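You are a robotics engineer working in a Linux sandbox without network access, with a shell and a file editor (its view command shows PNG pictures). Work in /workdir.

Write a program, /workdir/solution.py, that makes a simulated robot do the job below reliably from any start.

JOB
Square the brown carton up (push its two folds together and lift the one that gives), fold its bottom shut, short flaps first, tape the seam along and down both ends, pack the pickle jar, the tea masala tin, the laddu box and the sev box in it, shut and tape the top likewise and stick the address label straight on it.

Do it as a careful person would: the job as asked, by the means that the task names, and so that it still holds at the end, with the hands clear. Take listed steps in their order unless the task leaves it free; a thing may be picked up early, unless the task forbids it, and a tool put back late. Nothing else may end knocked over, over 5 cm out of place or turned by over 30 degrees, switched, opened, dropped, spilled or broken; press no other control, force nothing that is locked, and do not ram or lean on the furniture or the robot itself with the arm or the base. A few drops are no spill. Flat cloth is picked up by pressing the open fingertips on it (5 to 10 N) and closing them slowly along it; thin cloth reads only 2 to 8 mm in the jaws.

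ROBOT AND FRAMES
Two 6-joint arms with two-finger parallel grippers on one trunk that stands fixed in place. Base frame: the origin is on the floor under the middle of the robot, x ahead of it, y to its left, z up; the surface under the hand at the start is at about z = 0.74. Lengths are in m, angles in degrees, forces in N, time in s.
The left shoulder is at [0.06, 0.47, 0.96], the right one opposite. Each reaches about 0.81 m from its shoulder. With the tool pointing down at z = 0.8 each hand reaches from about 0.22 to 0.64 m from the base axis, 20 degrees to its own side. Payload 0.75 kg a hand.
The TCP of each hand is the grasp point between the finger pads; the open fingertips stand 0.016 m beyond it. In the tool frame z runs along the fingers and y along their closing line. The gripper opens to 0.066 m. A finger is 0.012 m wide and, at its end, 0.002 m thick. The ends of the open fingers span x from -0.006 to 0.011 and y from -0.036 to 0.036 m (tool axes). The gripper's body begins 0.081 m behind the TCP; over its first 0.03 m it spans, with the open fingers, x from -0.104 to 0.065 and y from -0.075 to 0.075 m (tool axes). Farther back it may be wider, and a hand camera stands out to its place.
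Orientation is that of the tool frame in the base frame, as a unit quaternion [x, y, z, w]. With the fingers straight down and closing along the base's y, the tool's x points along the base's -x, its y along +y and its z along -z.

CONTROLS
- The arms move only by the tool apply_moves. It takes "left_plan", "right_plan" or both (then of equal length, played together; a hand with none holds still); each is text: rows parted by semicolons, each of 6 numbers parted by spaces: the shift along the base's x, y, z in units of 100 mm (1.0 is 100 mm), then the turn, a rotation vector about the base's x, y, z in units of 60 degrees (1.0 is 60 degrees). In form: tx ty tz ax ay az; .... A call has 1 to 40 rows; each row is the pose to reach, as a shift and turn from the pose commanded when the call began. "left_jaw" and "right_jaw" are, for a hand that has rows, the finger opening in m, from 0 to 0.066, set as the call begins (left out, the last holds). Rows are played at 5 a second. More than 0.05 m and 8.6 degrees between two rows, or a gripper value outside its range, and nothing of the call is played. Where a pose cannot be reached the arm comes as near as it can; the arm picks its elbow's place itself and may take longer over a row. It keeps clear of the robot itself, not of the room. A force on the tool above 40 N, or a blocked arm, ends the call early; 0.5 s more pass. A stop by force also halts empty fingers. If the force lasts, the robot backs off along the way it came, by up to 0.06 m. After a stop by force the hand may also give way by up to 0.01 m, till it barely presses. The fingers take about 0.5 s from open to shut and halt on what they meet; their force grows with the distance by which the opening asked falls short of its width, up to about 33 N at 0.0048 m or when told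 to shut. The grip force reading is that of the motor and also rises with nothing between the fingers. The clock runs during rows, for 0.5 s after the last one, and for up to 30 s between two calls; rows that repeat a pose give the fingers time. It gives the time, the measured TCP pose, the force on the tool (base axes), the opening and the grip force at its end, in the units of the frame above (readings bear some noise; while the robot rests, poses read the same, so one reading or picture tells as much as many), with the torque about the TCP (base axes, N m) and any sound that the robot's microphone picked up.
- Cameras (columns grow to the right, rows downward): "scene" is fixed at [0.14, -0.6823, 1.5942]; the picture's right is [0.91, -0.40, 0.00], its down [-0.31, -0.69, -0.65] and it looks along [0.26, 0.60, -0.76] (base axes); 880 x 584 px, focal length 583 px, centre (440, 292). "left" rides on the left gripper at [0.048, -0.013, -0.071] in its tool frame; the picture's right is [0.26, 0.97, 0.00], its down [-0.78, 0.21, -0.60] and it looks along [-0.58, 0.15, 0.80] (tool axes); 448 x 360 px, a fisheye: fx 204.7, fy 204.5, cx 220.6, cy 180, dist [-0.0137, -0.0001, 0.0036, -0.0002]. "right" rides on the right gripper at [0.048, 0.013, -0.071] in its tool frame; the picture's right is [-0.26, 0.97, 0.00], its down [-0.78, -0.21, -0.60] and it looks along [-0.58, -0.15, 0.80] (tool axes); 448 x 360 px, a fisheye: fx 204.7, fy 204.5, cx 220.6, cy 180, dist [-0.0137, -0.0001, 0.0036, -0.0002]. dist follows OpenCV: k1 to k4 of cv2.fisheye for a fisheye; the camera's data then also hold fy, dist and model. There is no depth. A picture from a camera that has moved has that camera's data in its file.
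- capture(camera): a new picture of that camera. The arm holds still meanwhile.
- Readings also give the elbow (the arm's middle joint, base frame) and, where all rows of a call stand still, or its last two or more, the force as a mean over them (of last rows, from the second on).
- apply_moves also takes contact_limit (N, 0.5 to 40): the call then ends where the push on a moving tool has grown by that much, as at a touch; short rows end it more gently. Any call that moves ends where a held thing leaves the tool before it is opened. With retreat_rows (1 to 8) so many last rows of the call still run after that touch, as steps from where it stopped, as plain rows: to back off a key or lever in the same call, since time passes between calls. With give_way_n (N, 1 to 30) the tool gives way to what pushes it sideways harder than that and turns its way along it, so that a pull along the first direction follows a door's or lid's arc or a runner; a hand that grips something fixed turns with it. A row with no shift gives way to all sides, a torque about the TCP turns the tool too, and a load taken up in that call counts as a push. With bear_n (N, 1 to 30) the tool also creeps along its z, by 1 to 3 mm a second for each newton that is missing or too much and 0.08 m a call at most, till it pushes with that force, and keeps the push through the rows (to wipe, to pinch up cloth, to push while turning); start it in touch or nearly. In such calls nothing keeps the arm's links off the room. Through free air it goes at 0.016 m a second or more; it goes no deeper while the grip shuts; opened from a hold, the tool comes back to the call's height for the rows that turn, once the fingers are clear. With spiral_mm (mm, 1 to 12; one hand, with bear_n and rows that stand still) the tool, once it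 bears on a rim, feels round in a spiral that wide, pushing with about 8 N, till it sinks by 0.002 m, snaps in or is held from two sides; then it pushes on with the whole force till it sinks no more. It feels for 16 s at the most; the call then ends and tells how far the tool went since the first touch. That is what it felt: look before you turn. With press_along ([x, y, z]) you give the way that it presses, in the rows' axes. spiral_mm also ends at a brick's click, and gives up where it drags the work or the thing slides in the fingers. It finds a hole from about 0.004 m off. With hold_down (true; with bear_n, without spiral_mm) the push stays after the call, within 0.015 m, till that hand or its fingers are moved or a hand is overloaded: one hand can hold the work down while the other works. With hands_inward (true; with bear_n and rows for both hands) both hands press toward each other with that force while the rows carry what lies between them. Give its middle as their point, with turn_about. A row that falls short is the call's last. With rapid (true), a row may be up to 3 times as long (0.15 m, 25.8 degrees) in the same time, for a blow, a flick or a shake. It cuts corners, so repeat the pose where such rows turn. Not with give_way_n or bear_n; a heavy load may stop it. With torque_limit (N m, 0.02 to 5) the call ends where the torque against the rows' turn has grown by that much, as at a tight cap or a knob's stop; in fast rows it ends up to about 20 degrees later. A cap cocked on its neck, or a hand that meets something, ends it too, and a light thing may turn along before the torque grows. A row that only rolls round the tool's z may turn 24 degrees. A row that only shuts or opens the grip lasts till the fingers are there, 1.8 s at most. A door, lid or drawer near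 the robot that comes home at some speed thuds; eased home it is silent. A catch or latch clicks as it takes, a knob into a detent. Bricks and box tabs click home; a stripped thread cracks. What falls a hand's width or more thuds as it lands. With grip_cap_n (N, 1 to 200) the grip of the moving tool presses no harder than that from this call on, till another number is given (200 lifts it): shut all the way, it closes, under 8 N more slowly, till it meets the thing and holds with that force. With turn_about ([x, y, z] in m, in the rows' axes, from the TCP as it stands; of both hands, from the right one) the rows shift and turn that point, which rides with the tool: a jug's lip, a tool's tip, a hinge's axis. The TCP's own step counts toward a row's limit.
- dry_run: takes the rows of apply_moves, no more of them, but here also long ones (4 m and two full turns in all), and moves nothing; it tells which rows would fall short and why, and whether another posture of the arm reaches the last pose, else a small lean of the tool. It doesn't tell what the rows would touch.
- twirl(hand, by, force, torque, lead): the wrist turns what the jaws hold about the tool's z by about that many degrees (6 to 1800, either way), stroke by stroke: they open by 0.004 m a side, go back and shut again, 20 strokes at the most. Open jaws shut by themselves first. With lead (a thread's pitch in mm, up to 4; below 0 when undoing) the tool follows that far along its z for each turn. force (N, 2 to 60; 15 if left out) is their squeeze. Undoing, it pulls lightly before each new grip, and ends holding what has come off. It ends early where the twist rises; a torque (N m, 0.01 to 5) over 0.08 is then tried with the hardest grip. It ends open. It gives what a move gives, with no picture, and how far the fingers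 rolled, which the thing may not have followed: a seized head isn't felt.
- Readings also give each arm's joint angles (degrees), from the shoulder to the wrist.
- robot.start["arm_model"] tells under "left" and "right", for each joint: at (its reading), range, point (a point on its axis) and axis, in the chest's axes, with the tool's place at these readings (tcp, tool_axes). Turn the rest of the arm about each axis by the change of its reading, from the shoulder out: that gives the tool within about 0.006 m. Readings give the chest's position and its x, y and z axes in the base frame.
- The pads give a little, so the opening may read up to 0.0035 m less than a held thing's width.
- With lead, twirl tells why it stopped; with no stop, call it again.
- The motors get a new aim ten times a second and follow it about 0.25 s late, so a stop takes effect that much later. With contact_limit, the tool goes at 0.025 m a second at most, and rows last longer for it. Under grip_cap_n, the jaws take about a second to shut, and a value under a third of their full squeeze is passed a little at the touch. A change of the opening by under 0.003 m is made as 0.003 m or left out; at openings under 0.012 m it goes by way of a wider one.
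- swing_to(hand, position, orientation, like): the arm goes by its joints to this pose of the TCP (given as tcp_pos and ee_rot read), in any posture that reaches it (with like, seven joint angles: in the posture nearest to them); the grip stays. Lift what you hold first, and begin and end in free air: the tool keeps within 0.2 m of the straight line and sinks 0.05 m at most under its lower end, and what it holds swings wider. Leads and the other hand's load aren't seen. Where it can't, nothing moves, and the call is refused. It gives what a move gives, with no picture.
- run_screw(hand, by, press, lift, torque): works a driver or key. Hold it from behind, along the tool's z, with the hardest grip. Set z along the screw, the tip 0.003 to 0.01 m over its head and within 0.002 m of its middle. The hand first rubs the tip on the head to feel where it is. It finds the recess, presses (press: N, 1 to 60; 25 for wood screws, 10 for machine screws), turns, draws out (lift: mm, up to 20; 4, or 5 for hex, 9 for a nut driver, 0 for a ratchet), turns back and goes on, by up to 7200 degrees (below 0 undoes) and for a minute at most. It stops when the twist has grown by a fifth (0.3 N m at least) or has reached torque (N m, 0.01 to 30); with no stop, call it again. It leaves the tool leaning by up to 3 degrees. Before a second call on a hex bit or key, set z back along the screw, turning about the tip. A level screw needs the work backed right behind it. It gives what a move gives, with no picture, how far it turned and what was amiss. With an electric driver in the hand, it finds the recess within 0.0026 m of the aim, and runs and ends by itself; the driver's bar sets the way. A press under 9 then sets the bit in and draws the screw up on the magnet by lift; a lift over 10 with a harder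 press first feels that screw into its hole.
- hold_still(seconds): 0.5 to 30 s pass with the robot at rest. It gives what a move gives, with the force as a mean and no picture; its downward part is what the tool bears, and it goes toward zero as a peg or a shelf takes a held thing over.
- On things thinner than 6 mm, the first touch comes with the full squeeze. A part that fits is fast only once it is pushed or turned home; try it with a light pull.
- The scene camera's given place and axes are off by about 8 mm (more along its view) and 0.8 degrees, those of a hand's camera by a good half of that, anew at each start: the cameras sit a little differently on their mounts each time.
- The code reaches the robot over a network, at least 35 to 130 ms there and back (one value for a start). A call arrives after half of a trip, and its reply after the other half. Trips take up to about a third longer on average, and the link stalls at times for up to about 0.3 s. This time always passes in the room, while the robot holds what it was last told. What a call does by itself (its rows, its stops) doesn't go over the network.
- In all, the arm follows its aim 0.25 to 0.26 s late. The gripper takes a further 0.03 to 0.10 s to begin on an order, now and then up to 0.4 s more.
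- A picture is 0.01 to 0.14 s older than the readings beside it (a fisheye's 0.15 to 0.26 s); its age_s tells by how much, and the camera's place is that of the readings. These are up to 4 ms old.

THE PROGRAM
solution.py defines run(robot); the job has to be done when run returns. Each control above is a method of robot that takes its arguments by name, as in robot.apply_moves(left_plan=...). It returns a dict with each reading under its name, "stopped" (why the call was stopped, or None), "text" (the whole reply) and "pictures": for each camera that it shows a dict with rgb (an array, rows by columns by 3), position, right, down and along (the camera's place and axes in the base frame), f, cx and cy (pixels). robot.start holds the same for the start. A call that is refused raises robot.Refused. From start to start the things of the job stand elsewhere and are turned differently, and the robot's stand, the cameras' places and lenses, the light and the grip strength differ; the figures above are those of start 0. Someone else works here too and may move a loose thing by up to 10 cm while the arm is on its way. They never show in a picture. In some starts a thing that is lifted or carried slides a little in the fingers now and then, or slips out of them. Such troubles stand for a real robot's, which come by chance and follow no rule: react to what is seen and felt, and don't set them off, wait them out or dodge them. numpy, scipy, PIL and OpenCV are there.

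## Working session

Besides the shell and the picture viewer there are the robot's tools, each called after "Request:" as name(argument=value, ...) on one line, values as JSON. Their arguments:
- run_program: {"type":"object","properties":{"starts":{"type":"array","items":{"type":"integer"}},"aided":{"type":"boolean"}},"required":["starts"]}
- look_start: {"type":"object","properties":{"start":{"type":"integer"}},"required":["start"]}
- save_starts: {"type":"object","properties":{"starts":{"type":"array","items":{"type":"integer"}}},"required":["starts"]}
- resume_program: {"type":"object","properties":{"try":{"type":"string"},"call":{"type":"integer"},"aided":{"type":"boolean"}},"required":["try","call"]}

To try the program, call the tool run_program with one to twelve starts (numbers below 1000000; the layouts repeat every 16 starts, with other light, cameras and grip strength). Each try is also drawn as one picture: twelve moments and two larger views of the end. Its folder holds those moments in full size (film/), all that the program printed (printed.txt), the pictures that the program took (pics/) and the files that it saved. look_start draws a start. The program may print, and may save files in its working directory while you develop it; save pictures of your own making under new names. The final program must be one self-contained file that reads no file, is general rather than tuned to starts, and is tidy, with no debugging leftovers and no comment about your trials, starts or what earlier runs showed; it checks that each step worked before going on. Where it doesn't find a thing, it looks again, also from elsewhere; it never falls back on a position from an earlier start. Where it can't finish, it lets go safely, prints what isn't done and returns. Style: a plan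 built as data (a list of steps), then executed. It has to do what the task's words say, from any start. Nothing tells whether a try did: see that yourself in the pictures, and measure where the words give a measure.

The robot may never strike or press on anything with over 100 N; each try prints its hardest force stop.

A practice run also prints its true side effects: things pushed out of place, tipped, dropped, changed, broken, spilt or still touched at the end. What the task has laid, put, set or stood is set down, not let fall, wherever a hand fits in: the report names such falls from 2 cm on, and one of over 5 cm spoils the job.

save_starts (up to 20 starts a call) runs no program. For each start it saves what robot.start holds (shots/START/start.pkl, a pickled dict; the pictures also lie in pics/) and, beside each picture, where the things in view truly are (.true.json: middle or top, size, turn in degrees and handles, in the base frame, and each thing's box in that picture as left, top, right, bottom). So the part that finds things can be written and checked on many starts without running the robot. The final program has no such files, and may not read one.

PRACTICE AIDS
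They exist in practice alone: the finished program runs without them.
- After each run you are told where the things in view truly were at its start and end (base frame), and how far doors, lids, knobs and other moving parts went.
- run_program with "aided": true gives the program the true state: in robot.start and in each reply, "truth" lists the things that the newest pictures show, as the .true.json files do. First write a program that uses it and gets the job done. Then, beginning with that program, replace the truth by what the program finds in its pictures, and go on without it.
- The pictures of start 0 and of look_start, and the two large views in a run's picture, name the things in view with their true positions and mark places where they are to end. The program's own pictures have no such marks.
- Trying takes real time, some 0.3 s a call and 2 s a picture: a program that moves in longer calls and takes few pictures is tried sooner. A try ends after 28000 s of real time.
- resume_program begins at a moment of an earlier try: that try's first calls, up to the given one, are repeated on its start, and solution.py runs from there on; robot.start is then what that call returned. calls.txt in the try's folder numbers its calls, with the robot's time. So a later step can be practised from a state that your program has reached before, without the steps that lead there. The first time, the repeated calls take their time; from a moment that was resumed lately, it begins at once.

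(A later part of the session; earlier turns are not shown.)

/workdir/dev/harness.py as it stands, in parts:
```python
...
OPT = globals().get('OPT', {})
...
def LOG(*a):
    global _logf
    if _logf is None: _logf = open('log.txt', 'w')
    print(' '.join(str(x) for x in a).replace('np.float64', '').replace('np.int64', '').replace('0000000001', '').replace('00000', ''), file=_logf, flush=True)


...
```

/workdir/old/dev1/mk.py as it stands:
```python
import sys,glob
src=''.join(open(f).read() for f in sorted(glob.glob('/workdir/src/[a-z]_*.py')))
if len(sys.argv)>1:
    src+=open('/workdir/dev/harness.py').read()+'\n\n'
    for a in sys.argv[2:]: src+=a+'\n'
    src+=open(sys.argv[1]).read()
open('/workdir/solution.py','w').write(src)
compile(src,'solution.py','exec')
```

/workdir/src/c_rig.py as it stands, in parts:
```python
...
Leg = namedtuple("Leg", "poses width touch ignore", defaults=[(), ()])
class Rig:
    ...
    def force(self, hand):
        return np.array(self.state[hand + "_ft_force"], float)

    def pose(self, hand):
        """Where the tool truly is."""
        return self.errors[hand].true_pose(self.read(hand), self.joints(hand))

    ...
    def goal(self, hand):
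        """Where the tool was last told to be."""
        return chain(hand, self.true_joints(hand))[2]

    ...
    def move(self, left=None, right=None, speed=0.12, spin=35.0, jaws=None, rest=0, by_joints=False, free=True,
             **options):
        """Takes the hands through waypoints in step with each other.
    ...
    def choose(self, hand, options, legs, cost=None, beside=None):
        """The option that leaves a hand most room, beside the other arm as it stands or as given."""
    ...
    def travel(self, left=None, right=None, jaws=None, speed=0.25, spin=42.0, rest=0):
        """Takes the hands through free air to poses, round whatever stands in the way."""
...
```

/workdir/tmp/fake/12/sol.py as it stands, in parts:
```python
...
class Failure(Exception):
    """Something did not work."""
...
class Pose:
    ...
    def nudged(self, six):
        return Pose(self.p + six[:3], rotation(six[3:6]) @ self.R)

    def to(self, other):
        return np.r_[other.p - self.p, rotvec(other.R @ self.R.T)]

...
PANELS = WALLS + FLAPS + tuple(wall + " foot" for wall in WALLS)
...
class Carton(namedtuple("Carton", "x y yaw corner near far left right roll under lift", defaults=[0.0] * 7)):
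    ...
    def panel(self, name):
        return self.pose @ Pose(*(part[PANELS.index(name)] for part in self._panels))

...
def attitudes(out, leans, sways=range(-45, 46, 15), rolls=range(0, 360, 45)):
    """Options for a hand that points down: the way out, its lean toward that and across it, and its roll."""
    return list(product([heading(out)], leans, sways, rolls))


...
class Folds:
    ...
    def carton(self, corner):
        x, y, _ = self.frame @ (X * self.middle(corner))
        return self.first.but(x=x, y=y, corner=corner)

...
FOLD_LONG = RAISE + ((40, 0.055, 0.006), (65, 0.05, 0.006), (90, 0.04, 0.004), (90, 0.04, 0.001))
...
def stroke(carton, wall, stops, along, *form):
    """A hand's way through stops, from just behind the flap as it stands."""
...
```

```bash
cd /workdir; for s in 0 2 3 6 7 10 12; do echo "-- $s"; V="vantage" W=190 dev/lg 78 $s | sed -n '/== 6/,/== 7/p' | head -24 | grep -v "^  choose\|^==" | cut -c1-150 | sed -n '2,17p'; done 2>&1 | head -120
```

```text
-- 0
  track [123] (409 -76 -33.0 th86.8 n0 f0 l78 r72 R0) q0.55 0.2s true (410 -74 -33.6 th87.7 n-1 f-1 l78 r72 R0)
   mv 124 ('l', [1, 0, -1, 0, 0, 0], [-2, 2, 1])
   mv 125 ('l', [0, 0, 0, 0, 0, 0], [-1, 2, 0])
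   mv 126 ('r', [-9, 3, 2, 1, 1, 0], [-1, 3, 3])
   mv 127 ('l', [2, 1, 2, -1, 0, 0], [1, 3, 2])
   mv 128 ('r', [-4, 2, 3, 0, 0, 0], [0, 0, -1])
   mv 129 ('r', [0, -1, -1, -2, 1, 0], [-3, -2, 1])
   mv 130 ('r', [6, 3, 32, 3, -3, 0], [-8, -11, 33])
   mv 131 ('l', [-2, 0, -3, 1, 0, 0], [0, -4, -1])
   mv 132 ('l', [0, -1, 2, 0, 0, 0], [1, -4, -1])
   mv 134 ('l', [-1, 1, -5, 0, 1, 0], [0, 0, 1])
   mv 135 ('l', [5, 2, 14, -1, -1, 1], [1, 0, 8])
   mv 137 ('l', [2, -1, 1, 0, 0, 0], [4, -4, -1]) ('r', [1, 0, 4, 0, 0, 0], [0, 1, -1])
   mv 138 ('l', [0, -1, 7, 1, 1, -1], [0, 1, -2]) ('r', [0, 0, -1, 0, 0, 0], [0, 0, -2])
  track [140] (419 -82 -23.7 th87.3 n48 f57 l87 r90 R0) q0.54 1.2s true (419 -79 -25.4 th88.4 n53 f47 l88 r88 R0)
-- 2
  track [142] (345 -15 -27.3 th90.6 n0 f-3 l81 r69 R0) q0.59 0.2s true (349 -13 -26.1 th89.7 n-1 f-1 l84 r70 R0)
   mv 143 ('l', [1, -2, 2, 0, 0, 0], [-1, 3, 0])
   mv 144 ('l', [0, 0, 0, 0, 0, 0], [-1, 3, 0])
   mv 145 ('r', [-7, 1, 4, 1, 0, 0], [-2, 2, 4])
   mv 146 ('l', [1, 0, 3, -1, 0, 0], [3, 0, 2])
   mv 147 ('r', [-2, 1, 2, 0, 0, 0], [0, 0, -3])
   mv 148 ('r', [1, 1, 1, -1, 2, 1], [-3, -2, -1])
  [149] stopped: stopped in row 14 (right hand): the force on the tool passed its limit at 46 N (the readings are from after the stop); the commanded 
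!! [149] attempt 0 Failure('a move was stopped in row 14 (right hand): the force on the tool passed its limit at 46 N (the readings are from after the
  (again)
   mv 151 ('l', [1, 0, 0, 0, 0, 0], [0, 2, 1]) ('r', [1, -1, 0, 0, 0, 0], [-1, -2, 4])
   mv 152 ('l', [1, 1, 2, 0, 0, 0], [2, -4, -2]) ('r', [2, 1, 0, 0, 0, 0], [0, 0, -2])
   mv 153 ('l', [-1, -2, 5, 0, 0, 1], [3, -1, 1])
   mv 154 ('r', [-1, 0, 6, 1, 0, 0], [0, 0, 2])
   mv 155 ('l', [2, -1, -3, 0, 0, 0], [-2, 2, -1]) ('r', [-1, 1, -5, 0, 0, 0], [-2, -3, -1])
  track [157] (367 167 -58.5 th91.5 n21 f21 l87 r78 R0) q0.75 1.6s true (370 165 -57.4 th90.2 n19 f23 l84 r82 R0)
-- 3
  track [137] (381 -78 -31.7 th89.2 n0 f-3 l69 r72 R0) q0.48 0.2s true (375 -75 -31.2 th87.4 n-1 f-1 l72 r72 R0)
   mv 138 ('l', [-1, -1, -2, 0, 0, 0], [-2, 3, 0])
   mv 139 ('l', [0, 0, 0, 0, 0, 0], [-2, 3, 0])
   mv 140 ('r', [-6, 1, 4, 0, 0, 0], [-2, 3, 5])
   mv 141 ('l', [1, 2, 2, -1, 0, 0], [1, 6, 2])
   mv 142 ('r', [-1, 1, 1, 0, 0, 0], [1, 0, -2])
   mv 143 ('r', [2, -1, 1, -2, 1, 1], [-4, -2, -1])
   mv 144 ('r', [0, 0, 7, 1, -1, 0], [4, 1, 13])
   mv 145 ('l', [-1, 2, -1, 0, 0, 0], [0, -4, -2])
   mv 146 ('l', [1, -2, 3, 0, 0, 0], [0, -4, 0])
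   mv 147 ('l', [1, 0, -3, 1, 1, 2], [-3, 4, 0])
   mv 148 ('l', [0, -1, 9, -1, 0, 0], [2, -5, 7])
   mv 150 ('l', [-1, 3, -1, 0, 0, 0], [3, -2, -1]) ('r', [-1, 0, 2, 0, 0, 0], [0, 0, -3])
   mv 151 ('l', [0, -4, 1, 0, 1, -1], [-2, 5, -3]) ('r', [-2, 1, 0, 0, 0, 0], [3, 3, 2])
  track [153] (394 -79 -26.1 th91.6 n51 f54 l87 r90 R0) q0.58 1.3s true (385 -76 -26.2 th90.9 n53 f51 l88 r88 R0)
-- 6
  track [127] (406 -71 -35.0 th87.9 n-3 f3 l66 r72 R0) q0.53 0.2s true (407 -62 -33.8 th88.0 n-1 f-1 l71 r73 R0)
   mv 128 ('l', [-1, 1, -2, 0, 0, 0], [-2, 3, 0])
   mv 129 ('l', [0, -1, 1, 0, 0, 0], [-2, 3, 0])
   mv 130 ('r', [-6, 3, 4, 1, 0, 0], [0, 3, 4])
   mv 131 ('l', [0, 0, 2, -1, 0, 0], [0, 3, 1])
   mv 132 ('r', [-1, 2, 2, 0, 0, 0], [-1, -1, -2])
   mv 133 ('r', [-1, 0, 1, -2, 2, 1], [-4, -3, -1])
   mv 134 ('r', [2, -2, 9, 1, -1, 0], [3, 0, 12])
   mv 135 ('l', [0, 2, 1, 0, 0, 0], [1, -4, -1])
   mv 136 ('l', [0, -1, 2, 0, 0, 0], [0, -3, -1])
   mv 137 ('l', [1, 0, -4, 1, 1, 1], [-4, 2, 0])
   mv 138 ('l', [2, 2, 8, -1, 0, 1], [2, -2, 7])
   mv 140 ('l', [-1, 0, 2, 0, 0, 0], [3, -2, -1]) ('r', [2, -2, 1, 0, 0, 0], [-1, 0, -2])
   mv 141 ('l', [1, -2, -1, 0, 1, -1], [-2, 4, -3]) ('r', [-2, 1, 0, 0, 0, 0], [4, 3, 2])
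  track [143] (422 -73 -27.6 th88.9 n51 f66 l84 r87 R0) q0.51 1.3s true (420 -59 -27.7 th89.2 n53 f51 l88 r87 R0)
-- 7
  track [166] (387 -65 -24.7 th89.3 n0 f0 l72 r75 R0) q0.33 0.2s true (376 -73 -31.7 th87.2 n-1 f-1 l74 r75 R0)
!! [166] attempt 0 Failure("the carton isn't where it was") [('fold_long_flaps', 1805), ('confirm_carton', 1245)]
  (again)
   mv 168 ('l', [0, 0, -1, 0, 0, 0], [0, 0, 2]) ('r', [0, 0, 0, 0, 0, 0], [-2, -1, 0])
   mv 169 ('l', [0, 0, 1, 0, 0, 0], [0, 0, -2]) ('r', [0, -1, 1, 0, 0, 0], [0, 0, -2])
   mv 170 ('l', [1, -2, 9, 0, -1, 1], [0, 0, -2])
   mv 171 ('r', [-3, 2, 4, 0, 2, 1], [2, 0, 2])
   mv 172 ('l', [0, 1, -7, 0, 1, 0], [-2, 3, -1]) ('r', [2, 1, 0, 0, 0, 0], [0, -2, 0])
  track [174] (381 -74 -31.7 th88.6 n0 f0 l72 r75 R0) q0.62 1.0s true (376 -73 -31.7 th87.2 n-1 f-1 l74 r75 R0)
   mv 175 ('l', [-2, 1, -2, 1, 0, 0], [0, 0, 1]) ('r', [0, -4, -5, -2, 1, 0], [-4, -3, -1])
  track [177] (378 -75 -33.4 th88.6 n0 f0 l72 r75 R0) q0.59 0.2s true (376 -73 -31.7 th87.2 n-1 f-1 l74 r75 R0)
   mv 178 ('l', [2, 0, 2, 0, 0, 0], [-1, 2, 0])
   mv 179 ('l', [1, -1, -1, 0, 0, 0], [-1, 4, 1])
   mv 180 ('r', [-4, 2, 3, 0, 0, 0], [-1, 2, 4])
   mv 181 ('l', [0, 0, 2, -1, 0, 0], [0, 3, 2])
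   mv 182 ('r', [-1, 2, 0, 0, 0, 0], [1, 0, -3])
-- 10
  track [159] (378 -75 -35.6 th87.2 n0 f0 l81 r72 R0) q0.48 0.2s true (377 -76 -35.8 th87.9 n-1 f-1 l78 r71 R0)
   mv 160 ('l', [0, -1, -2, 0, 0, 0], [-1, 3, 0])
   mv 161 ('l', [1, 0, 1, 0, 0, 0], [-1, 2, 0])
   mv 162 ('r', [-7, 3, 3, 0, 0, 0], [-3, 2, 4])
   mv 163 ('l', [-1, 1, 2, -1, 0, -1], [1, 3, 1])
   mv 164 ('r', [-2, 3, 4, 0, 0, 0], [0, 0, -2])
   mv 165 ('r', [3, -2, -2, -2, 1, 0], [-4, -3, -1])
   mv 166 ('r', [-1, 2, 7, 1, 0, 0], [2, 0, 8])
   mv 167 ('l', [0, 1, 2, 0, 0, 0], [1, -3, -2])
   mv 168 ('l', [-1, 2, 2, 0, 0, 0], [0, -4, -1])
   mv 169 ('l', [4, -2, -6, 1, 1, 1], [-3, 3, 0])
   mv 170 ('l', [1, 3, 11, -1, 0, 1], [1, -2, 7])
   mv 172 ('l', [-2, -1, 2, 0, 0, 0], [3, -4, -1]) ('r', [-1, -1, 3, 0, 0, 0], [0, 0, -3])
   mv 173 ('l', [-3, 0, 5, 0, 0, -1], [-2, 3, -2]) ('r', [-1, 2, 1, 0, 0, 0], [2, 2, 1])
  track [175] (389 -74 -30.8 th91.2 n51 f48 l87 r87 R0) q0.62 1.4s true (388 -72 -31.4 th90.1 n52 f49 l87 r87 R0)
-- 12
  track [125] (364 -36 -27.6 th91.4 n-3 f-3 l72 r72 R0) q0.70 0.2s true (369 -38 -27.2 th89.3 n-1 f-1 l78 r74 R0)
   mv 126 ('l', [-1, -1, 1, 0, 0, 0], [-2, 3, 0])
   mv 127 ('l', [1, -1, 0, 0, 0, 0], [-1, 1, 0])
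   mv 128 ('r', [-5, 2, -1, 1, 0, 0], [0, 3, 4])
   mv 129 ('l', [0, -1, 2, -1, 0, 0], [-1, 3, 3])
   mv 130 ('r', [-3, 2, -1, 0, 0, 0], [0, 1, -2])
   mv 131 ('r', [2, -2, 3, -1, 1, 1], [-3, -4, -1])
  [132] stopped: stopped in row 14 (right hand): the force on the tool passed its limit at 48 N (the readings are from after the stop); the commanded 
!! [132] attempt 0 Failure('a move was stopped in row 14 (right hand): the force on the tool passed its limit at 48 N (the readings are from after the
  (again)
   mv 134 ('l', [1, 1, 0, 0, 0, 0], [0, 4, 1]) ('r', [2, -2, 0, 0, 0, 0], [-1, -5, 1])
   mv 135 ('l', [0, 1, 4, 0, 1, 0], [0, 4, 0]) ('r', [0, 2, -1, -1, 0, 0], [-4, -4, -2])
   mv 136 ('l', [3, -2, 5, 0, 0, 2], [3, -1, 1])
   mv 137 ('r', [1, -2, 3, 1, 1, 0], [2, 1, 1])
   mv 138 ('l', [-2, -4, -6, 0, 0, 0], [-1, 3, -1]) ('r', [2, 2, 2, 1, 0, 0], [-2, -3, -1])
  track [140] (332 -20 -11.8 th89.8 n18 f24 l84 r81 R0) q0.65 1.2s true (336 -24 -11.6 th89.6 n18 f23 l82 r83 R0)
```

```bash
cd /workdir; cat dev/rl.py; ls runs/078_start11 runs/078_start11/film | head -40; cat dev/mk.py
```

```text
# rl.py run first last [text] : replies
from util import *
run=rundir(sys.argv[1]); a,b=int(sys.argv[2]),int(sys.argv[3]); f=open(run+'/log.pkl','rb')
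while True:
    try: e=pickle.load(f)
    except EOFError: break
    if a<=e['n']<=b and e['name']!='capture':
        s=e['state']; print(e['n'],e['name'][:5],s['time_s'],*[(h[0],s[h+'_tcp_pos'],s[h+'_width'],s[h+'_grip_force']) for h in ('left','right') if h+'_plan' in e['kw']],{k:v for k,v in e['kw'].items() if 'plan' not in k},e['reply'].get('heard') or '')
        if len(sys.argv)>4: print(e['reply']['text'])
runs/078_start11:
calls.txt
film
film.png
log.pkl
log.txt
pics
printed.txt
solution.py
state_0.pkl
state_101.pkl
state_113.pkl
state_122.pkl
state_163.pkl
state_32.pkl
state_40.pkl
state_89.pkl
v

runs/078_start11/film:
00_0s.png
01_22s.png
02_48s.png
03_75s.png
04_100s.png
05_131s.png
06_172s.png
07_223s.png
08_288s.png
09_363s.png
10_455s.png
11_550s.png
# mk.py final | mk.py [key=value ...] [file.py]   (keys: try, call, last, truth, once)
import sys,glob,re
def build(args):
    src=''.join(open(f).read() for f in sorted(glob.glob('/workdir/src/[a-z]_*.py')))
    if args==['final']: return re.sub(r'(?m)^ *LOG\(.*\n','',src)
    opt={k:(int(v) if v.isdigit() else v) for k,v in (a.split('=') for a in args if '=' in a)}
    src+=f'\n\nOPT = {opt!r}\n'+open('/workdir/dev/harness.py').read()
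    for a in args:
        if a.endswith('.py'): src+='\n\n'+open(a).read()
    return src
if __name__=='__main__':
    src=build(sys.argv[1:]); compile(src,'solution.py','exec'); open('/workdir/solution.py','w').write(src)
```

```bash
cd /workdir; cat dev/harness.py; cat src/f_carton.py; ls runs/078_start11/pics | head -70 | tr '\n' ' '; ls runs/078_start11/v | head
```

```text
# ================= dev harness (not in the final program)
import pickle, json, time, traceback, os, sys
np.set_printoptions(precision=4, suppress=True, linewidth=200)
OPT = globals().get('OPT', {})
FAKE = globals().get('FAKE')


class Spy:
    def __init__(self, robot):
        self._r, self.start, self.Refused = robot, robot.start, robot.Refused
        self.n = OPT.get('call', 0); self.last = robot.start
        self.truth = {t['name']: t for t in robot.start.get('truth', [])}; self.fresh = []
        self.f = open('log.pkl', 'wb'); self.tag = ''

    def __getattr__(self, name):
        def call(**kw):
            self.n += 1
            r = getattr(self._r, name)(**kw)
            if 'time_s' in r and 'left_tcp_pos' in r: self.last = r
            self.fresh = r.get('truth', []) or []
            for t in self.fresh: self.truth[t['name']] = t
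            pickle.dump(dict(n=self.n, name=name, kw=kw, reply={k: v for k, v in r.items() if k != 'pictures'}, tag=self.tag,
                             state={k: v for k, v in self.last.items() if k not in ('pictures', 'text', 'truth', 'arm_model')}), self.f)
            self.f.flush()
            if r.get('stopped'): LOG(f'  [{self.n}] stopped:', r['stopped'])
            if r.get('heard'): LOG(f'  [{self.n}] heard', r['heard'])
            return r
        return call


_logf = None


def LOG(*a):
    global _logf
    if _logf is None: _logf = open('log.txt', 'w')
    print(' '.join(str(x) for x in a).replace('np.float64', '').replace('np.int64', '').replace('0000000001', '').replace('00000', ''), file=_logf, flush=True)


def _plain(o):
    if isinstance(o, Carton): return {'__carton__': [float(x) for x in o]}
    if isinstance(o, dict): return {k: _plain(v) for k, v in o.items()}
    if isinstance(o, (list, tuple)): return type(o)(_plain(v) for v in o)
    if hasattr(o, '__dict__') and type(o).__name__ in globals() and not isinstance(o, np.ndarray):
        d = {k: _plain(v) for k, v in o.__dict__.items() if k not in ('robot', 'state', 'colours', 'murk', 'evidences', 'views')}
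        return {'__cls__': type(o).__name__, **d, **({'evidences': {}} if isinstance(o, View) else {})}
    return o


def _live(o):
    if isinstance(o, dict):
        if '__carton__' in o: return Carton(*o['__carton__'])
        d = {k: _live(v) for k, v in o.items() if k != '__cls__'}
        if '__cls__' in o:
            if 'cylinder' in d: d['rounding'] = d['half'][0] if d.pop('cylinder') else 0.0
            obj = object.__new__(globals()[o['__cls__']]); obj.__dict__.update(d); return obj
        return d
    if isinstance(o, (list, tuple)): return type(o)(_live(v) for v in o)
    return o


def keep(kind, n, **things):
    if FAKE: return
    os.makedirs('v', exist_ok=True); pickle.dump(_plain(things), open(f'v/{n:04d}_{kind}.pkl', 'wb'))


_oldview = Rig.view


def _view(self, camera):
    v = _oldview(self, camera); v.n = self.robot.n; v.camera = camera
    v.truth = list(self.robot.fresh)
    if not FAKE:
        os.makedirs('v', exist_ok=True); pickle.dump(_plain(v), open(f'v/{self.robot.n:04d}_{camera}.pkl', 'wb'))
    return v


Rig.view = _view


def true_carton(T, guess):
    """Carton in the canonical frame nearest to guess, from a truth list; also the tilt that it can't express."""
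    T = {t['name'].replace('brown carton', '').strip(): t for t in T if 'brown carton' in t['name']}
    th = T['left wall']['now'] if 'left wall' in T else 180 - T['back wall']['now'] if 'back wall' in T else None
    if th is None: return None, 0
    c, s = cos_sin(th)
    W = {'front': vec(-0.07 * c, 0.07 * s + 0.002, 0), 'back': vec(0.07 * c, -0.07 * s - 0.002, 0),
         'left': vec(-0.105 - 0.002 * s, -0.002 * c, 0), 'right': vec(0.105 + 0.002 * s, 0.002 * c, 0)}
    out = []
    for n, t in T.items():
        w = n.split()
        if n == '': out.append((W['front'], t['centre']))
        elif w[-1] == 'wall': out.append((W[w[0]], t['centre']))
        elif w[-1] == 'flap': out.append((W[w[0]] + Z * (0.048 if w[0] in ('front', 'back') else 0.044) * (1 if w[1] == 'top' else -1), t['pivot']))
    if len(out) < 4: return None, 0
    a, b = np.array([o[0] for o in out]), np.array([o[1] for o in out])
    R = Rotation.align_vectors(b - b.mean(0), a - a.mean(0))[0].as_matrix(); p = b.mean(0) - R @ a.mean(0)
    if guess.under > 45: end, names = 'top', ('back', 'front', 'left', 'right'); th = 180 - th
    else: end, names = 'bottom', ('front', 'back', 'left', 'right'); R = R @ turn(X, 180)
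    roll = np.degrees(np.arctan2(R[2, 1], R[2, 2])); snapped = 90.0 * round(roll / 90)
    flaps = [T.get(f'{n} {end} flap', {}).get('now', g) for n, g in zip(names, guess[4:8])]
    return Carton(p[0], p[1], heading(R[:, 0]), th, *flaps, snapped, guess.under), np.hypot(roll - snapped, np.degrees(R[2, 0]))


def explain(job, hand, legs, beside=None):
    out = []
    for k, leg in enumerate(legs):
        angles, slack = job.ease(hand, leg.poses)
        spare = [joints_for(hand, p)[1] for p in leg.poses]
        out.append((slack, f'L{k} reach@{np.argmin(spare)}' if abs(min(spare) - 0.004 - slack) < 1e-9 else f'L{k} joints {angles.min(0).round()}..{angles.max(0).round()}'))
        balls = job.balls(hand, angles, leg.width)
        for name, solids in job.solids.items():
            if name in leg.ignore: continue
            f = balls.shape[1] - BEHIND_FINGERS if name in leg.touch else 0
            for s in solids:
                d = s.distance(balls[:, f:, :3]) - balls[:, f:, 3]; i, j = np.unravel_index(d.argmin(), d.shape)
                out.append((d.min(), f'L{k}@{i} ball{j + f} {name}'))
        if beside is not None: out.append((apart(balls[:, None], beside).min() - 0.012, f'L{k} other arm'))
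    d, text = min(out)
    return f'<{d * 1000:.0f} {text}>' if d < 0.006 else ''


def caller(): return [f.name for f in traceback.extract_stack() if f.name not in ('caller', 'choose', 'choose_pair', 'best_pair')][-1]


def troubled(job, e):
    tb = traceback.extract_tb(e.__traceback__)[1:]
    return ('  (again)',) if tb[0].name == 'logged' else (f'!! [{job.robot.n}] recovery {job.attempt}', repr(e), [(f.name, f.lineno) for f in tb])


def fmt(c): return '(%.0f %.0f %.1f th%.1f n%.0f f%.0f l%.0f r%.0f R%.0f)' % (c.x * 1000, c.y * 1000, *c[2:9])


_track = track_carton


def track_carton(views, guesses, rigid=False):
    if FAKE: return guesses[0], 1.0
    t0 = time.time(); c, q = _track(views, guesses, rigid)
    T = {t['name']: t for v in views for t in v.truth}
    t, tilt = true_carton(list(T.values()), guesses[0]) if T else (None, 0)
    keep('track', views[-1].n, views=[f'{v.n:04d}_{v.camera}' for v in views], guesses=list(guesses), rigid=rigid, truth=t, found=c)
    LOG(f'  track [{views[-1].n}] {fmt(c)} q{q:.2f} {time.time() - t0:.1f}s' + (f' true {fmt(t)}' + (f' tilt {tilt:.0f}' if tilt > 2 else '') if t else ''))
    if t and OPT.get('truth') and (q < 0.55 or (np.abs(np.array(c[:9]) - t[:9]) > (0.012, 0.012, 3, 4, 15, 15, 15, 15, 1)).any()):
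        LOG('    -> truth used'); return t, 1.0
    return c, q


def true_thing(T, name):
    t = {t['name']: t for t in T}.get('red tape gun' if name == GUN else name)
    if t is None: return None
    P = flat_pose(*t['centre'][:2], t['yaw'] + (90 if name == LABEL else 0), THINGS[name].level)
    return P @ Pose((0.141, -0.05, 0)) if name == GUN else P


_find = find_thing


def find_thing(views, name, near=None, reach=0.12):
    if FAKE: return (near or true_thing(FAKE['world'], name)), 1.0
    t0 = time.time(); P, q = _find(views, name, near, reach)
    t = true_thing([t for v in views for t in v.truth], name)
    keep('find' + name[:3], views[-1].n, views=[f'{v.n:04d}_{v.camera}' for v in views], name=name, near=near, reach=reach, truth=t, found=P)
    LOG(f'  find [{views[-1].n}] {name} {(P.p[:2] * 1000).round(0)} {heading(P.R[:, 0]):.1f} q{q:.2f} {time.time() - t0:.1f}s'
        + (f' err {((P.p - t.p)[:2] * 1000).round(0)} {wrap(heading(P.R[:, 0]) - heading(t.R[:, 0]), 180):.1f}' if t else ''))
    if t and OPT.get('truth') and (P.gap(Pose(t.p, P.R))[0] > 0.012 or q < 0.45 or name not in (JAR, TIN) and abs(wrap(heading(P.R[:, 0]) - heading(t.R[:, 0]), 180)) > 5):
        return (t if near is None or t.gap(near)[1] < 90 else t @ Pose(R=turn(Z, 180))), 1.0
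    return P, q


def true_gun(T, G0):
    t = {t['name']: t for t in T}.get('red tape gun')
    if t is None or not t.get('handles'): return None
    h, c = np.array(t['handles'][0]), np.array(t['centre']); d = G0.R.T @ (c - h)
    R = G0.R @ turn(Y, -np.degrees(np.arctan2(d[2], d[0]))); R = R @ turn(Z, heading(R.T @ (c - h)) - 10.25)
    return Pose((h + c) / 2 - R @ vec(-0.188, 0.0415, 0), R)


_held = find_held


def find_held(view, name, expected, pivot, spread):
    if FAKE: return expected, 1.0
    P, q = _held(view, name, expected, pivot, spread); t = true_gun(view.truth, expected) if name == GUN else None
    keep('held' + name[:3], view.n, views=[f'{view.n:04d}_{view.camera}'], name=name, expected=expected, spread=spread, truth=t, found=P)
    def six(Q): return (Pose().to(expected.inv() @ Q) * np.repeat([1000, 57.3], 3)).round(0)
    LOG(f'  held [{view.n}] {name} {six(P)} q{q:.2f}' + (f' true {six(t)}' if t else ''))
    return (t, 1.0) if t and OPT.get('truth') else (P, q)


if FAKE:
    bare_spots = lambda job: []
    label_on_carton = lambda job: label_spots(job.carton)[0] if job.robot.tag[:5] == 'press' or 'LAID' in FAKE else FAKE.update(LAID=1)
_move = Rig.move


def _spied(self, *a, **k):
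    try: _move(self, *a, **k)
    finally:
        if OPT.get('spy') and not FAKE and self.robot.n >= OPT.get('spy') and self.carton is not None:
            v = self.view('scene'); t, tilt = true_carton(v.truth, self.carton); text = fmt(t) + f' tilt {tilt:.0f}' if t else ''
            if t and self.held.get('right', [0])[0] == GUN:
                E = self.pose('right') @ self.held['right'][1].inv(); g = true_gun(v.truth, E)
                for name, P in (('told', self.goal('right') @ self.held['right'][1].inv()), ('true', g)):
                    if P is not None:
                        P = (t.top if name == 'true' else self.carton.top).inv() @ P
                        text += f' {name} {(P.p * 1000).round(0)} lean {np.degrees(np.arctan2(P.R[0, 0], -P.R[2, 0])):.0f}'
            LOG(f'     spy [{v.n}]', text)


Rig.move = _spied


def run(robot):
    robot = Spy(robot); first = 0; t0 = time.time()
    if 'call' in OPT:
        S = _live(pickle.load(open(f'/workdir/runs/{OPT["try"]}/state_{OPT["call"]}.pkl', 'rb')))
        job, first = S['job'], OPT.get('first', S['index']); job.robot, job.state = robot, robot.start
        for k, v in Job(robot if FAKE else type('R', (), dict(start={**robot.start, 'pictures': S.get('pictures') or pickle.load(open('/workdir/shots/0/start.pkl', 'rb'))['pictures']}))).__dict__.items(): job.__dict__.setdefault(k, v)
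    else:
        job = Job(robot)
    for index in range(first, OPT.get('last', len(PLAN) - 1) + 1):
        words, step, *arguments = PLAN[index]; robot.tag = words
        LOG(f'== {index} {words} [{robot.n}] sim {robot.last["time_s"]:.0f} real {time.time() - t0:.0f}')
        if FAKE and FAKE['before'](job, index): continue
        if not FAKE: pickle.dump(_plain(dict(job=job, index=index)), open(f'state_{robot.n}.pkl', 'wb'))

        def logged(job, *arguments):
            try: step(job, *arguments)
            except Exception as e:
                LOG(f'!! [{robot.n}] attempt {job.attempt}', repr(e), [(f.name, f.lineno) for f in traceback.extract_tb(e.__traceback__)[1:]])
                if OPT.get('once') or FAKE: raise SystemExit from e
                raise
        try: trouble = carry_out(job, logged, *arguments)
        except SystemExit as e:
            trouble = e
            if not isinstance(e.__cause__, (Failure, robot.Refused)): LOG(traceback.format_exc())
            if not FAKE: job.view('scene')
        if trouble is not None:
            LOG('STOPPED at', index, words)
            if not FAKE and not OPT.get('once'): give_up(job, trouble, index)
            return
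    if not FAKE: pickle.dump(_plain(dict(job=job, index=index + 1)), open(f'state_{robot.n}.pkl', 'wb'))
    LOG(f'== END [{robot.n}] sim {robot.last["time_s"]:.0f} real {time.time() - t0:.0f}')
    if 'after' in globals(): after(job)


# ---------------------------------------------------------------- the erected carton

WALLS = ("near", "far", "left", "right")
FLAPS = tuple(wall + " flap" for wall in WALLS)
PANELS = WALLS + FLAPS + tuple(wall + " foot" for wall in WALLS)
HINGES = vec(0.048, 0.048, 0.044, 0.044)
PANEL_HALVES = np.array([(span / 2 + BOARD / 2, BOARD / 2, hinge) for span, hinge in zip((LENGTH, LENGTH, WIDTH, WIDTH), HINGES)]
                        + [(span / 2 - 0.003, BOARD / 2, FLAP / 2) for span in (LENGTH, LENGTH, WIDTH, WIDTH)] * 2)


class Carton(namedtuple("Carton", "x y yaw corner near far left right roll under lift", defaults=[0.0] * 7)):
    """The carton on the table. Its x runs along it toward the robot's right, its z toward the end being worked on.

    corner is the angle between two walls (90: square); near, far, left and right are the angles of the flaps at the
    working end and under is that of the other four (90: shut). With a roll of 0 it stands, working end up; with
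    one of 90 it lies, that end toward the robot."""

    def but(self, **changes):
        return self._replace(**changes)

    def toward(self, end, share):
        return Carton(*(np.array(self) + share * (np.array(end) - np.array(self))))

    def shut(self):
        return Carton(*self[:3], *[90.0] * 5, *self[8:])

    @property
    def is_shut(self):
        return self == self.shut()

    def flipped(self):
        """The same lying carton, reckoned from its other end."""
        return Carton(self.x, self.y, self.yaw, 180 - self.corner, *[self.under] * 4, self.roll + 180, 90.0)

    @cached_property
    def _panels(self):
        """The middles and axes of walls and flaps in the carton's frame; y points out of a panel's outer face."""
        c, s = cos_sin(self.corner)
        out = np.array([-Y, Y, (-s, c, 0), (s, -c, 0)])
        along = out[:, [1, 0, 2]] * (1, -1, 0)
        walls = np.array([(-c * WIDTH, -s * WIDTH, 0), (c * WIDTH, s * WIDTH, 0), -X * LENGTH, X * LENGTH]) / 2 + out * BOARD / 2
        middles, axes = [walls], [np.stack([along, out, np.tile(Z, (4, 1))], 2)]
        for end, angles in ((Z, self[4:8]), (-Z, [self.under] * 4)):
            c, s = cos_sin(np.array(angles)[:, None])
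            middles.append(walls + HINGES[:, None] * end + FLAP / 2 * (end * c - out * s))
            axes.append(np.stack([along * end[2], out * c + end * s, end * c - out * s], 2))
        return np.concatenate(middles), np.concatenate(axes)

    @cached_property
    def pose(self):
        R = turn(Z, self.yaw) @ turn(X, self.roll)
        middles, axes = self._panels
        lowest = (middles @ R[2] - (np.abs(R[2] @ axes) * PANEL_HALVES).sum(1)).min()
        return Pose((self.x, self.y, TABLE + self.lift - lowest), R)

    @property
    def top(self):
        """The frame in the middle of the working end, on the level of the long flaps' hinges."""
        return self.pose.ahead(HINGES[0])

    def panel(self, name):
        return self.pose @ Pose(*(part[PANELS.index(name)] for part in self._panels))

    def flap(self, wall, angle=None):
        """The frame on the hinge of a flap of the working end, z toward its free edge."""
        return (self if angle is None else self.but(**{wall: angle})).panel(wall + " flap").ahead(-FLAP / 2)

    def solids(self):
        middles, axes = self._panels
        return [Solid(Pose(p, R), half, colour="card") for p, R, half in zip(self.pose @ middles, self.pose.R @ axes, PANEL_HALVES)]

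    def points(self):
        """Points spread over all its panels."""
        grid = np.array(list(product(np.linspace(-1, 1, 7), [0], np.linspace(-1, 1, 4))))
        return np.concatenate([solid.pose @ (grid * solid.half) for solid in self.solids()])


def roam(views, carton):
    """The carton, shifted and turned to where it accounts for most of the pictures."""
    shifts = np.arange(-0.12, 0.121, 0.03)
    places = np.array(carton[:3]) + list(product(shifts, shifts, range(-45, 46, 15)))
    return max((Carton(*place, *carton[3:]) for place in places if place[0] < 0.56), key=lambda each: overlap(views, each.solids()))


def flap_angle(views, carton, wall, expected):
    """The angle of a flap that the pictures bear out best. Inside the carton's outline, only its free edge tells."""
    angles = np.arange(-75, 91, 3.0)
    solids = [carton.but(**{wall: angle}).solids() for angle in angles]
    scores = np.array([overlap(views, each) for each in solids]) / 10 - 10 * ramp(np.abs(angles - expected), 5, 30)
    for i in np.flatnonzero(scores > scores.max() - 40):
        for view in views:
            for _, marks, _, _, weights in edge_finds(view, solids[i], 2.5, PANELS.index(wall + " flap")):
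                scores[i] += np.nansum(np.minimum(4 * weights[marks[:, 2] > 0.034], 2) - 0.5)
    return angles[scores.argmax()]


def track_carton(views, guesses, rigid=False):
    """The carton as the pictures show it, starting from the likeliest of the guesses, and how well it fits."""
    steps = vec(0.02, 0.02, 8, 8, 20, 20, 20, 20)

    def varied(carton, values):
        return Carton(*values, *carton[len(values):])

    def search(guess):
        def score(values):
            carton = varied(guess, values)
            strain = np.abs((np.array(carton[:8]) - guess[:8]) / steps) @ (0, 0, 0, 4, 4, 4, 4, 4)
            return overlap(views, carton.solids()) - strain - 50 * max(max(carton[4:8]) - 92, 0)
        free = 3 if rigid or guess.is_shut else 4 if guess.roll else 8
        values, best = climb(score, np.r_[climb(score, guess[:3], steps[:3])[0], guess[3:free]], steps[:free])
        return best, free, varied(guess, values)

    def refined(rough):
        values, quality = fit_edges(views, lambda values: varied(rough, values).solids(), rough[:min(free, 4)], steps[:min(free, 4)] / 3)
        return varied(rough, values), quality
    _, free, carton = max(search(guess) for guess in guesses)
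    for _ in range(2 * (free == 8)):
        carton = refined(carton)[0]
        for wall in WALLS:
            carton = carton.but(**{wall: flap_angle(views, carton, wall, getattr(guesses[0], wall))})
    return refined(carton)
000_left.json 000_left.png 000_right.json 000_right.png 000_scene.json 000_scene.png 001_scene.json 001_scene.png 002_right.json 002_right.png 006_right.json 006_right.png 008_right.json 008_right.png 011_right.json 011_right.png 013_right.json 013_right.png 016_right.json 016_right.png 018_right.json 018_right.png 021_right.json 021_right.png 025_left.json 025_left.png 027_left.json 027_left.png 030_left.json 030_left.png 032_left.json 032_left.png 034_left.json 034_left.png 037_left.json 037_left.png 039_left.json 039_left.png 042_left.json 042_left.png 044_left.json 044_left.png 046_right.json 046_right.png 049_right.json 049_right.png 053_right.json 053_right.png 059_left.json 059_left.png 060_right.json 060_right.png 063_left.json 063_left.png 064_right.json 064_right.png 098_left.json 098_left.png 099_right.json 099_right.png 109_left.json 109_left.png 110_right.json 110_right.png 113_left.json 113_left.png 114_right.json 114_right.png 123_left.json 123_left.png 0001_scene.pkl
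0002_right.pkl
0005_right.pkl
0007_right.pkl
0009_right.pkl
0011_right.pkl
0013_right.pkl
0015_right.pkl
0017_right.pkl
0020_left.pkl
```

```bash
cd /workdir; for d in runs/0[6-7]*; do awk -v d=$(basename $d) '/track/{t=$0} /choose fold_long/{w=$0} /choose push_long_flap right/{c=$0; getline; getline; sub(/.*true /,"",t); sub(/.*right /,"",c); sub(/.*\(\([-0-9.]*\), \(2/,"(2",w); print d, t, "|", substr(w,1,20), "|", substr(c,1,52), "|", substr($0,1,60)}' $d/log.txt 2>/dev/null; done | sed 's/(\(-1[0-9]*\)\.[0-9]*)/\1/' | cut -c1-230
```

```text
062_start1 (379 -79 -32.1 th88.3 n0 f0 l74 r73 R0) | (24, -10, -1, -0.02) | 0.0195 (0.0, -122, 15, 15, 135)  |    mv 117 ('r', [2, 3, 9, 1, -1, 0], [3, 3, 7])
073_start1 (388 -73 -33.2 th90.0 n-12 f2 l60 r73 R0) | (24, 0, -1, -0.01),  | 0.0195 (0.0, -122, 15, 15, 135)  |    mv 345 ('r', [-2, 1, 6, 1, 0, 0], [3, 4, 9])
076_start5 (374 -68 -33.7 th87.4 n-1 f-1 l79 r82 R0) | (24, -10, -1, -0.02) | 0.0194 (0.0, -124, 15, 15, 135)  |    mv 152 ('r', [1, -1, 5, 1, 0, -1], [2, -4, 19])
076_start5 (394 -66 -32.2 th90.4 n-10 f-3 l59 r73 R0) | (24, 0, -1, -0.01),  | 0.0197 (0.0, -121, 5, 0, 180)  |    mv 390 ('r', [0, 2, 10, 2, -1, 0], [4, 5, 8])
076_start9 (422 -113 -45.7 th87.5 n-1 f-0 l76 r78 R0) | (24, -10, -1, -0.02) | 0.0193 (0.0, -135, 5, 30, 180)  |    mv 172 ('r', [-4, -5, 5, 0, 0, 0], [-7, -12, 11])
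076_start9 (451 -67 -15.8 th87.8 n3 f21 l76 r87 R0) | (24, 10, 1, -0.02),  | 0.0197 (0.0, -106, 5, 15, 135)  |    mv 197 ('r', [2, 0, 9, 1, -1, 0], [5, 3, 8])
078_start0 (410 -74 -33.6 th87.7 n-1 f-1 l78 r72 R0) | (24, 15, 1, -0.01),  | 0.0196 (0.0, -121, 25, 0, 180)  |    mv 130 ('r', [6, 3, 32, 3, -3, 0], [-8, -11, 33])
078_start10 (377 -76 -35.8 th87.9 n-1 f-1 l78 r71 R0) | (24, 15, 1, -0.01),  | 0.0196 (0.0, -124, 5, 15, 180)  |    mv 166 ('r', [-1, 2, 7, 1, 0, 0], [2, 0, 8])
078_start11 (387 -64 -31.8 th89.4 n1 f0 l76 r72 R0) | (24, 15, 1, -0.01),  | 0.0194 (0.0, -122, 15, 15, 135)  |   [132] stopped: stopped in row 14 (right hand): the force o
078_start11 (292 53 -6.7 th89.8 n17 f25 l83 r83 R0) | (24, 10, -1, -0.01), | 0.0196 (0.0, (-98.08506177979935), 25, 0, 135)  |    mv 154 ('r', [1, 0, 6, 1, 0, 0], [1, 2, 12])
078_start12 (369 -38 -27.2 th89.3 n-1 f-1 l78 r74 R0) | (24, 10, 1, -0.02),  | 0.0194 (0.0, -117, 15, 15, 135)  |   [132] stopped: stopped in row 14 (right hand): the force o
078_start12 (336 -24 -11.6 th89.6 n18 f23 l82 r83 R0) | (24, 0, -1, -0.02),  | 0.0196 (0.0, -101, 25, 0, 135)  |    mv 150 ('r', [2, 2, 9, 2, -1, -1], [1, 4, 11])
078_start2 (349 -13 -26.1 th89.7 n-1 f-1 l84 r70 R0) | (24, 15, 1, -0.01),  | 0.0194 (0.0, -116, 25, 15, 135)  |   [149] stopped: stopped in row 14 (right hand): the force o
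078_start3 (375 -75 -31.2 th87.4 n-1 f-1 l72 r72 R0) | (24, 15, 1, -0.01),  | 0.0195 (0.0, -121, 5, 15, 180)  |    mv 144 ('r', [0, 0, 7, 1, -1, 0], [4, 1, 13])
078_start6 (407 -62 -33.8 th88.0 n-1 f-1 l71 r73 R0) | (24, 10, 1, -0.02),  | 0.0195 (0.0, -123, 5, 15, 180)  |    mv 134 ('r', [2, -2, 9, 1, -1, 0], [3, 0, 12])
078_start7 (376 -73 -31.7 th87.2 n-1 f-1 l74 r75 R0) | (24, 15, 1, -0.01),  | 0.0195 (0.0, -121, 5, 15, 180)  |    mv 184 ('r', [2, 0, 8, 1, -1, 0], [3, -1, 13])
078_start7 (388 -71 -32.5 th89.5 n-9 f2 l59 r75 R0) | (24, 10, 1, -0.03),  | 0.0198 (0.0, -122, 5, 0, 180)  |    mv 476 ('r', [2, 3, 7, 1, -1, 0], [4, 6, 9])
```

```bash
cd /workdir; cat > /tmp/e.py <<'EOF'
import sys; sys.path.insert(0,'/workdir/dev'); from ed import sub
sub('./harness.py', """FAKE = globals().get('FAKE')
""", """FAKE = globals().get('FAKE')
if 'at' in OPT:
    for _item in str(OPT['at']).split(','):
        _run, _start, _call = _item.split('_')
        if os.getcwd().endswith('_start' + _start): OPT.update({'try': f'{int(_run):03d}_start{_start}', 'call': int(_call)})
""")
EOF
cd dev; python3 /tmp/e.py; cd ..
cat > /tmp/x1.py <<'EOF'
def push_long_flap(job, hand, wall, alongs):
    def legs(hand, *option):
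        return [Leg(stroke(job.carton, wall, FOLD_LONG, *option), 0.0, PANELS, [wall + " flap"])]
    options = [(along, *form) for along in alongs for form in attitudes(job.carton.panel(wall).R[:, 1], (5, 15, 25, 35))]
    way = legs(hand, *job.choose(hand, options, legs, lambda along, *form: 0.1 * abs(along)))[0].poses
    job.travel(**{hand: way[0]}, jaws={hand: 0.0}, rest=1)
    job.move(**{hand: way[1:4]}, speed=0.06, rest=1, free=False)
    for a, b in zip(way[3:], way[4:]):
        for t in (0.5, 1):
            job.move(**{hand: a.nudged(t * a.to(b))}, speed=0.06, rest=1, free=False)
            LOG('   left', (job.goal('left').to(job.pose('left')) * np.repeat([1000, 57.3], 3)).round(0), job.force('left'))
    raise Failure('end')
EOF
python3 dev/mk.py at=78_11_122,78_12_122 spy=122 once=1 last=6 /tmp/x1.py
```

```text
(no output)
```

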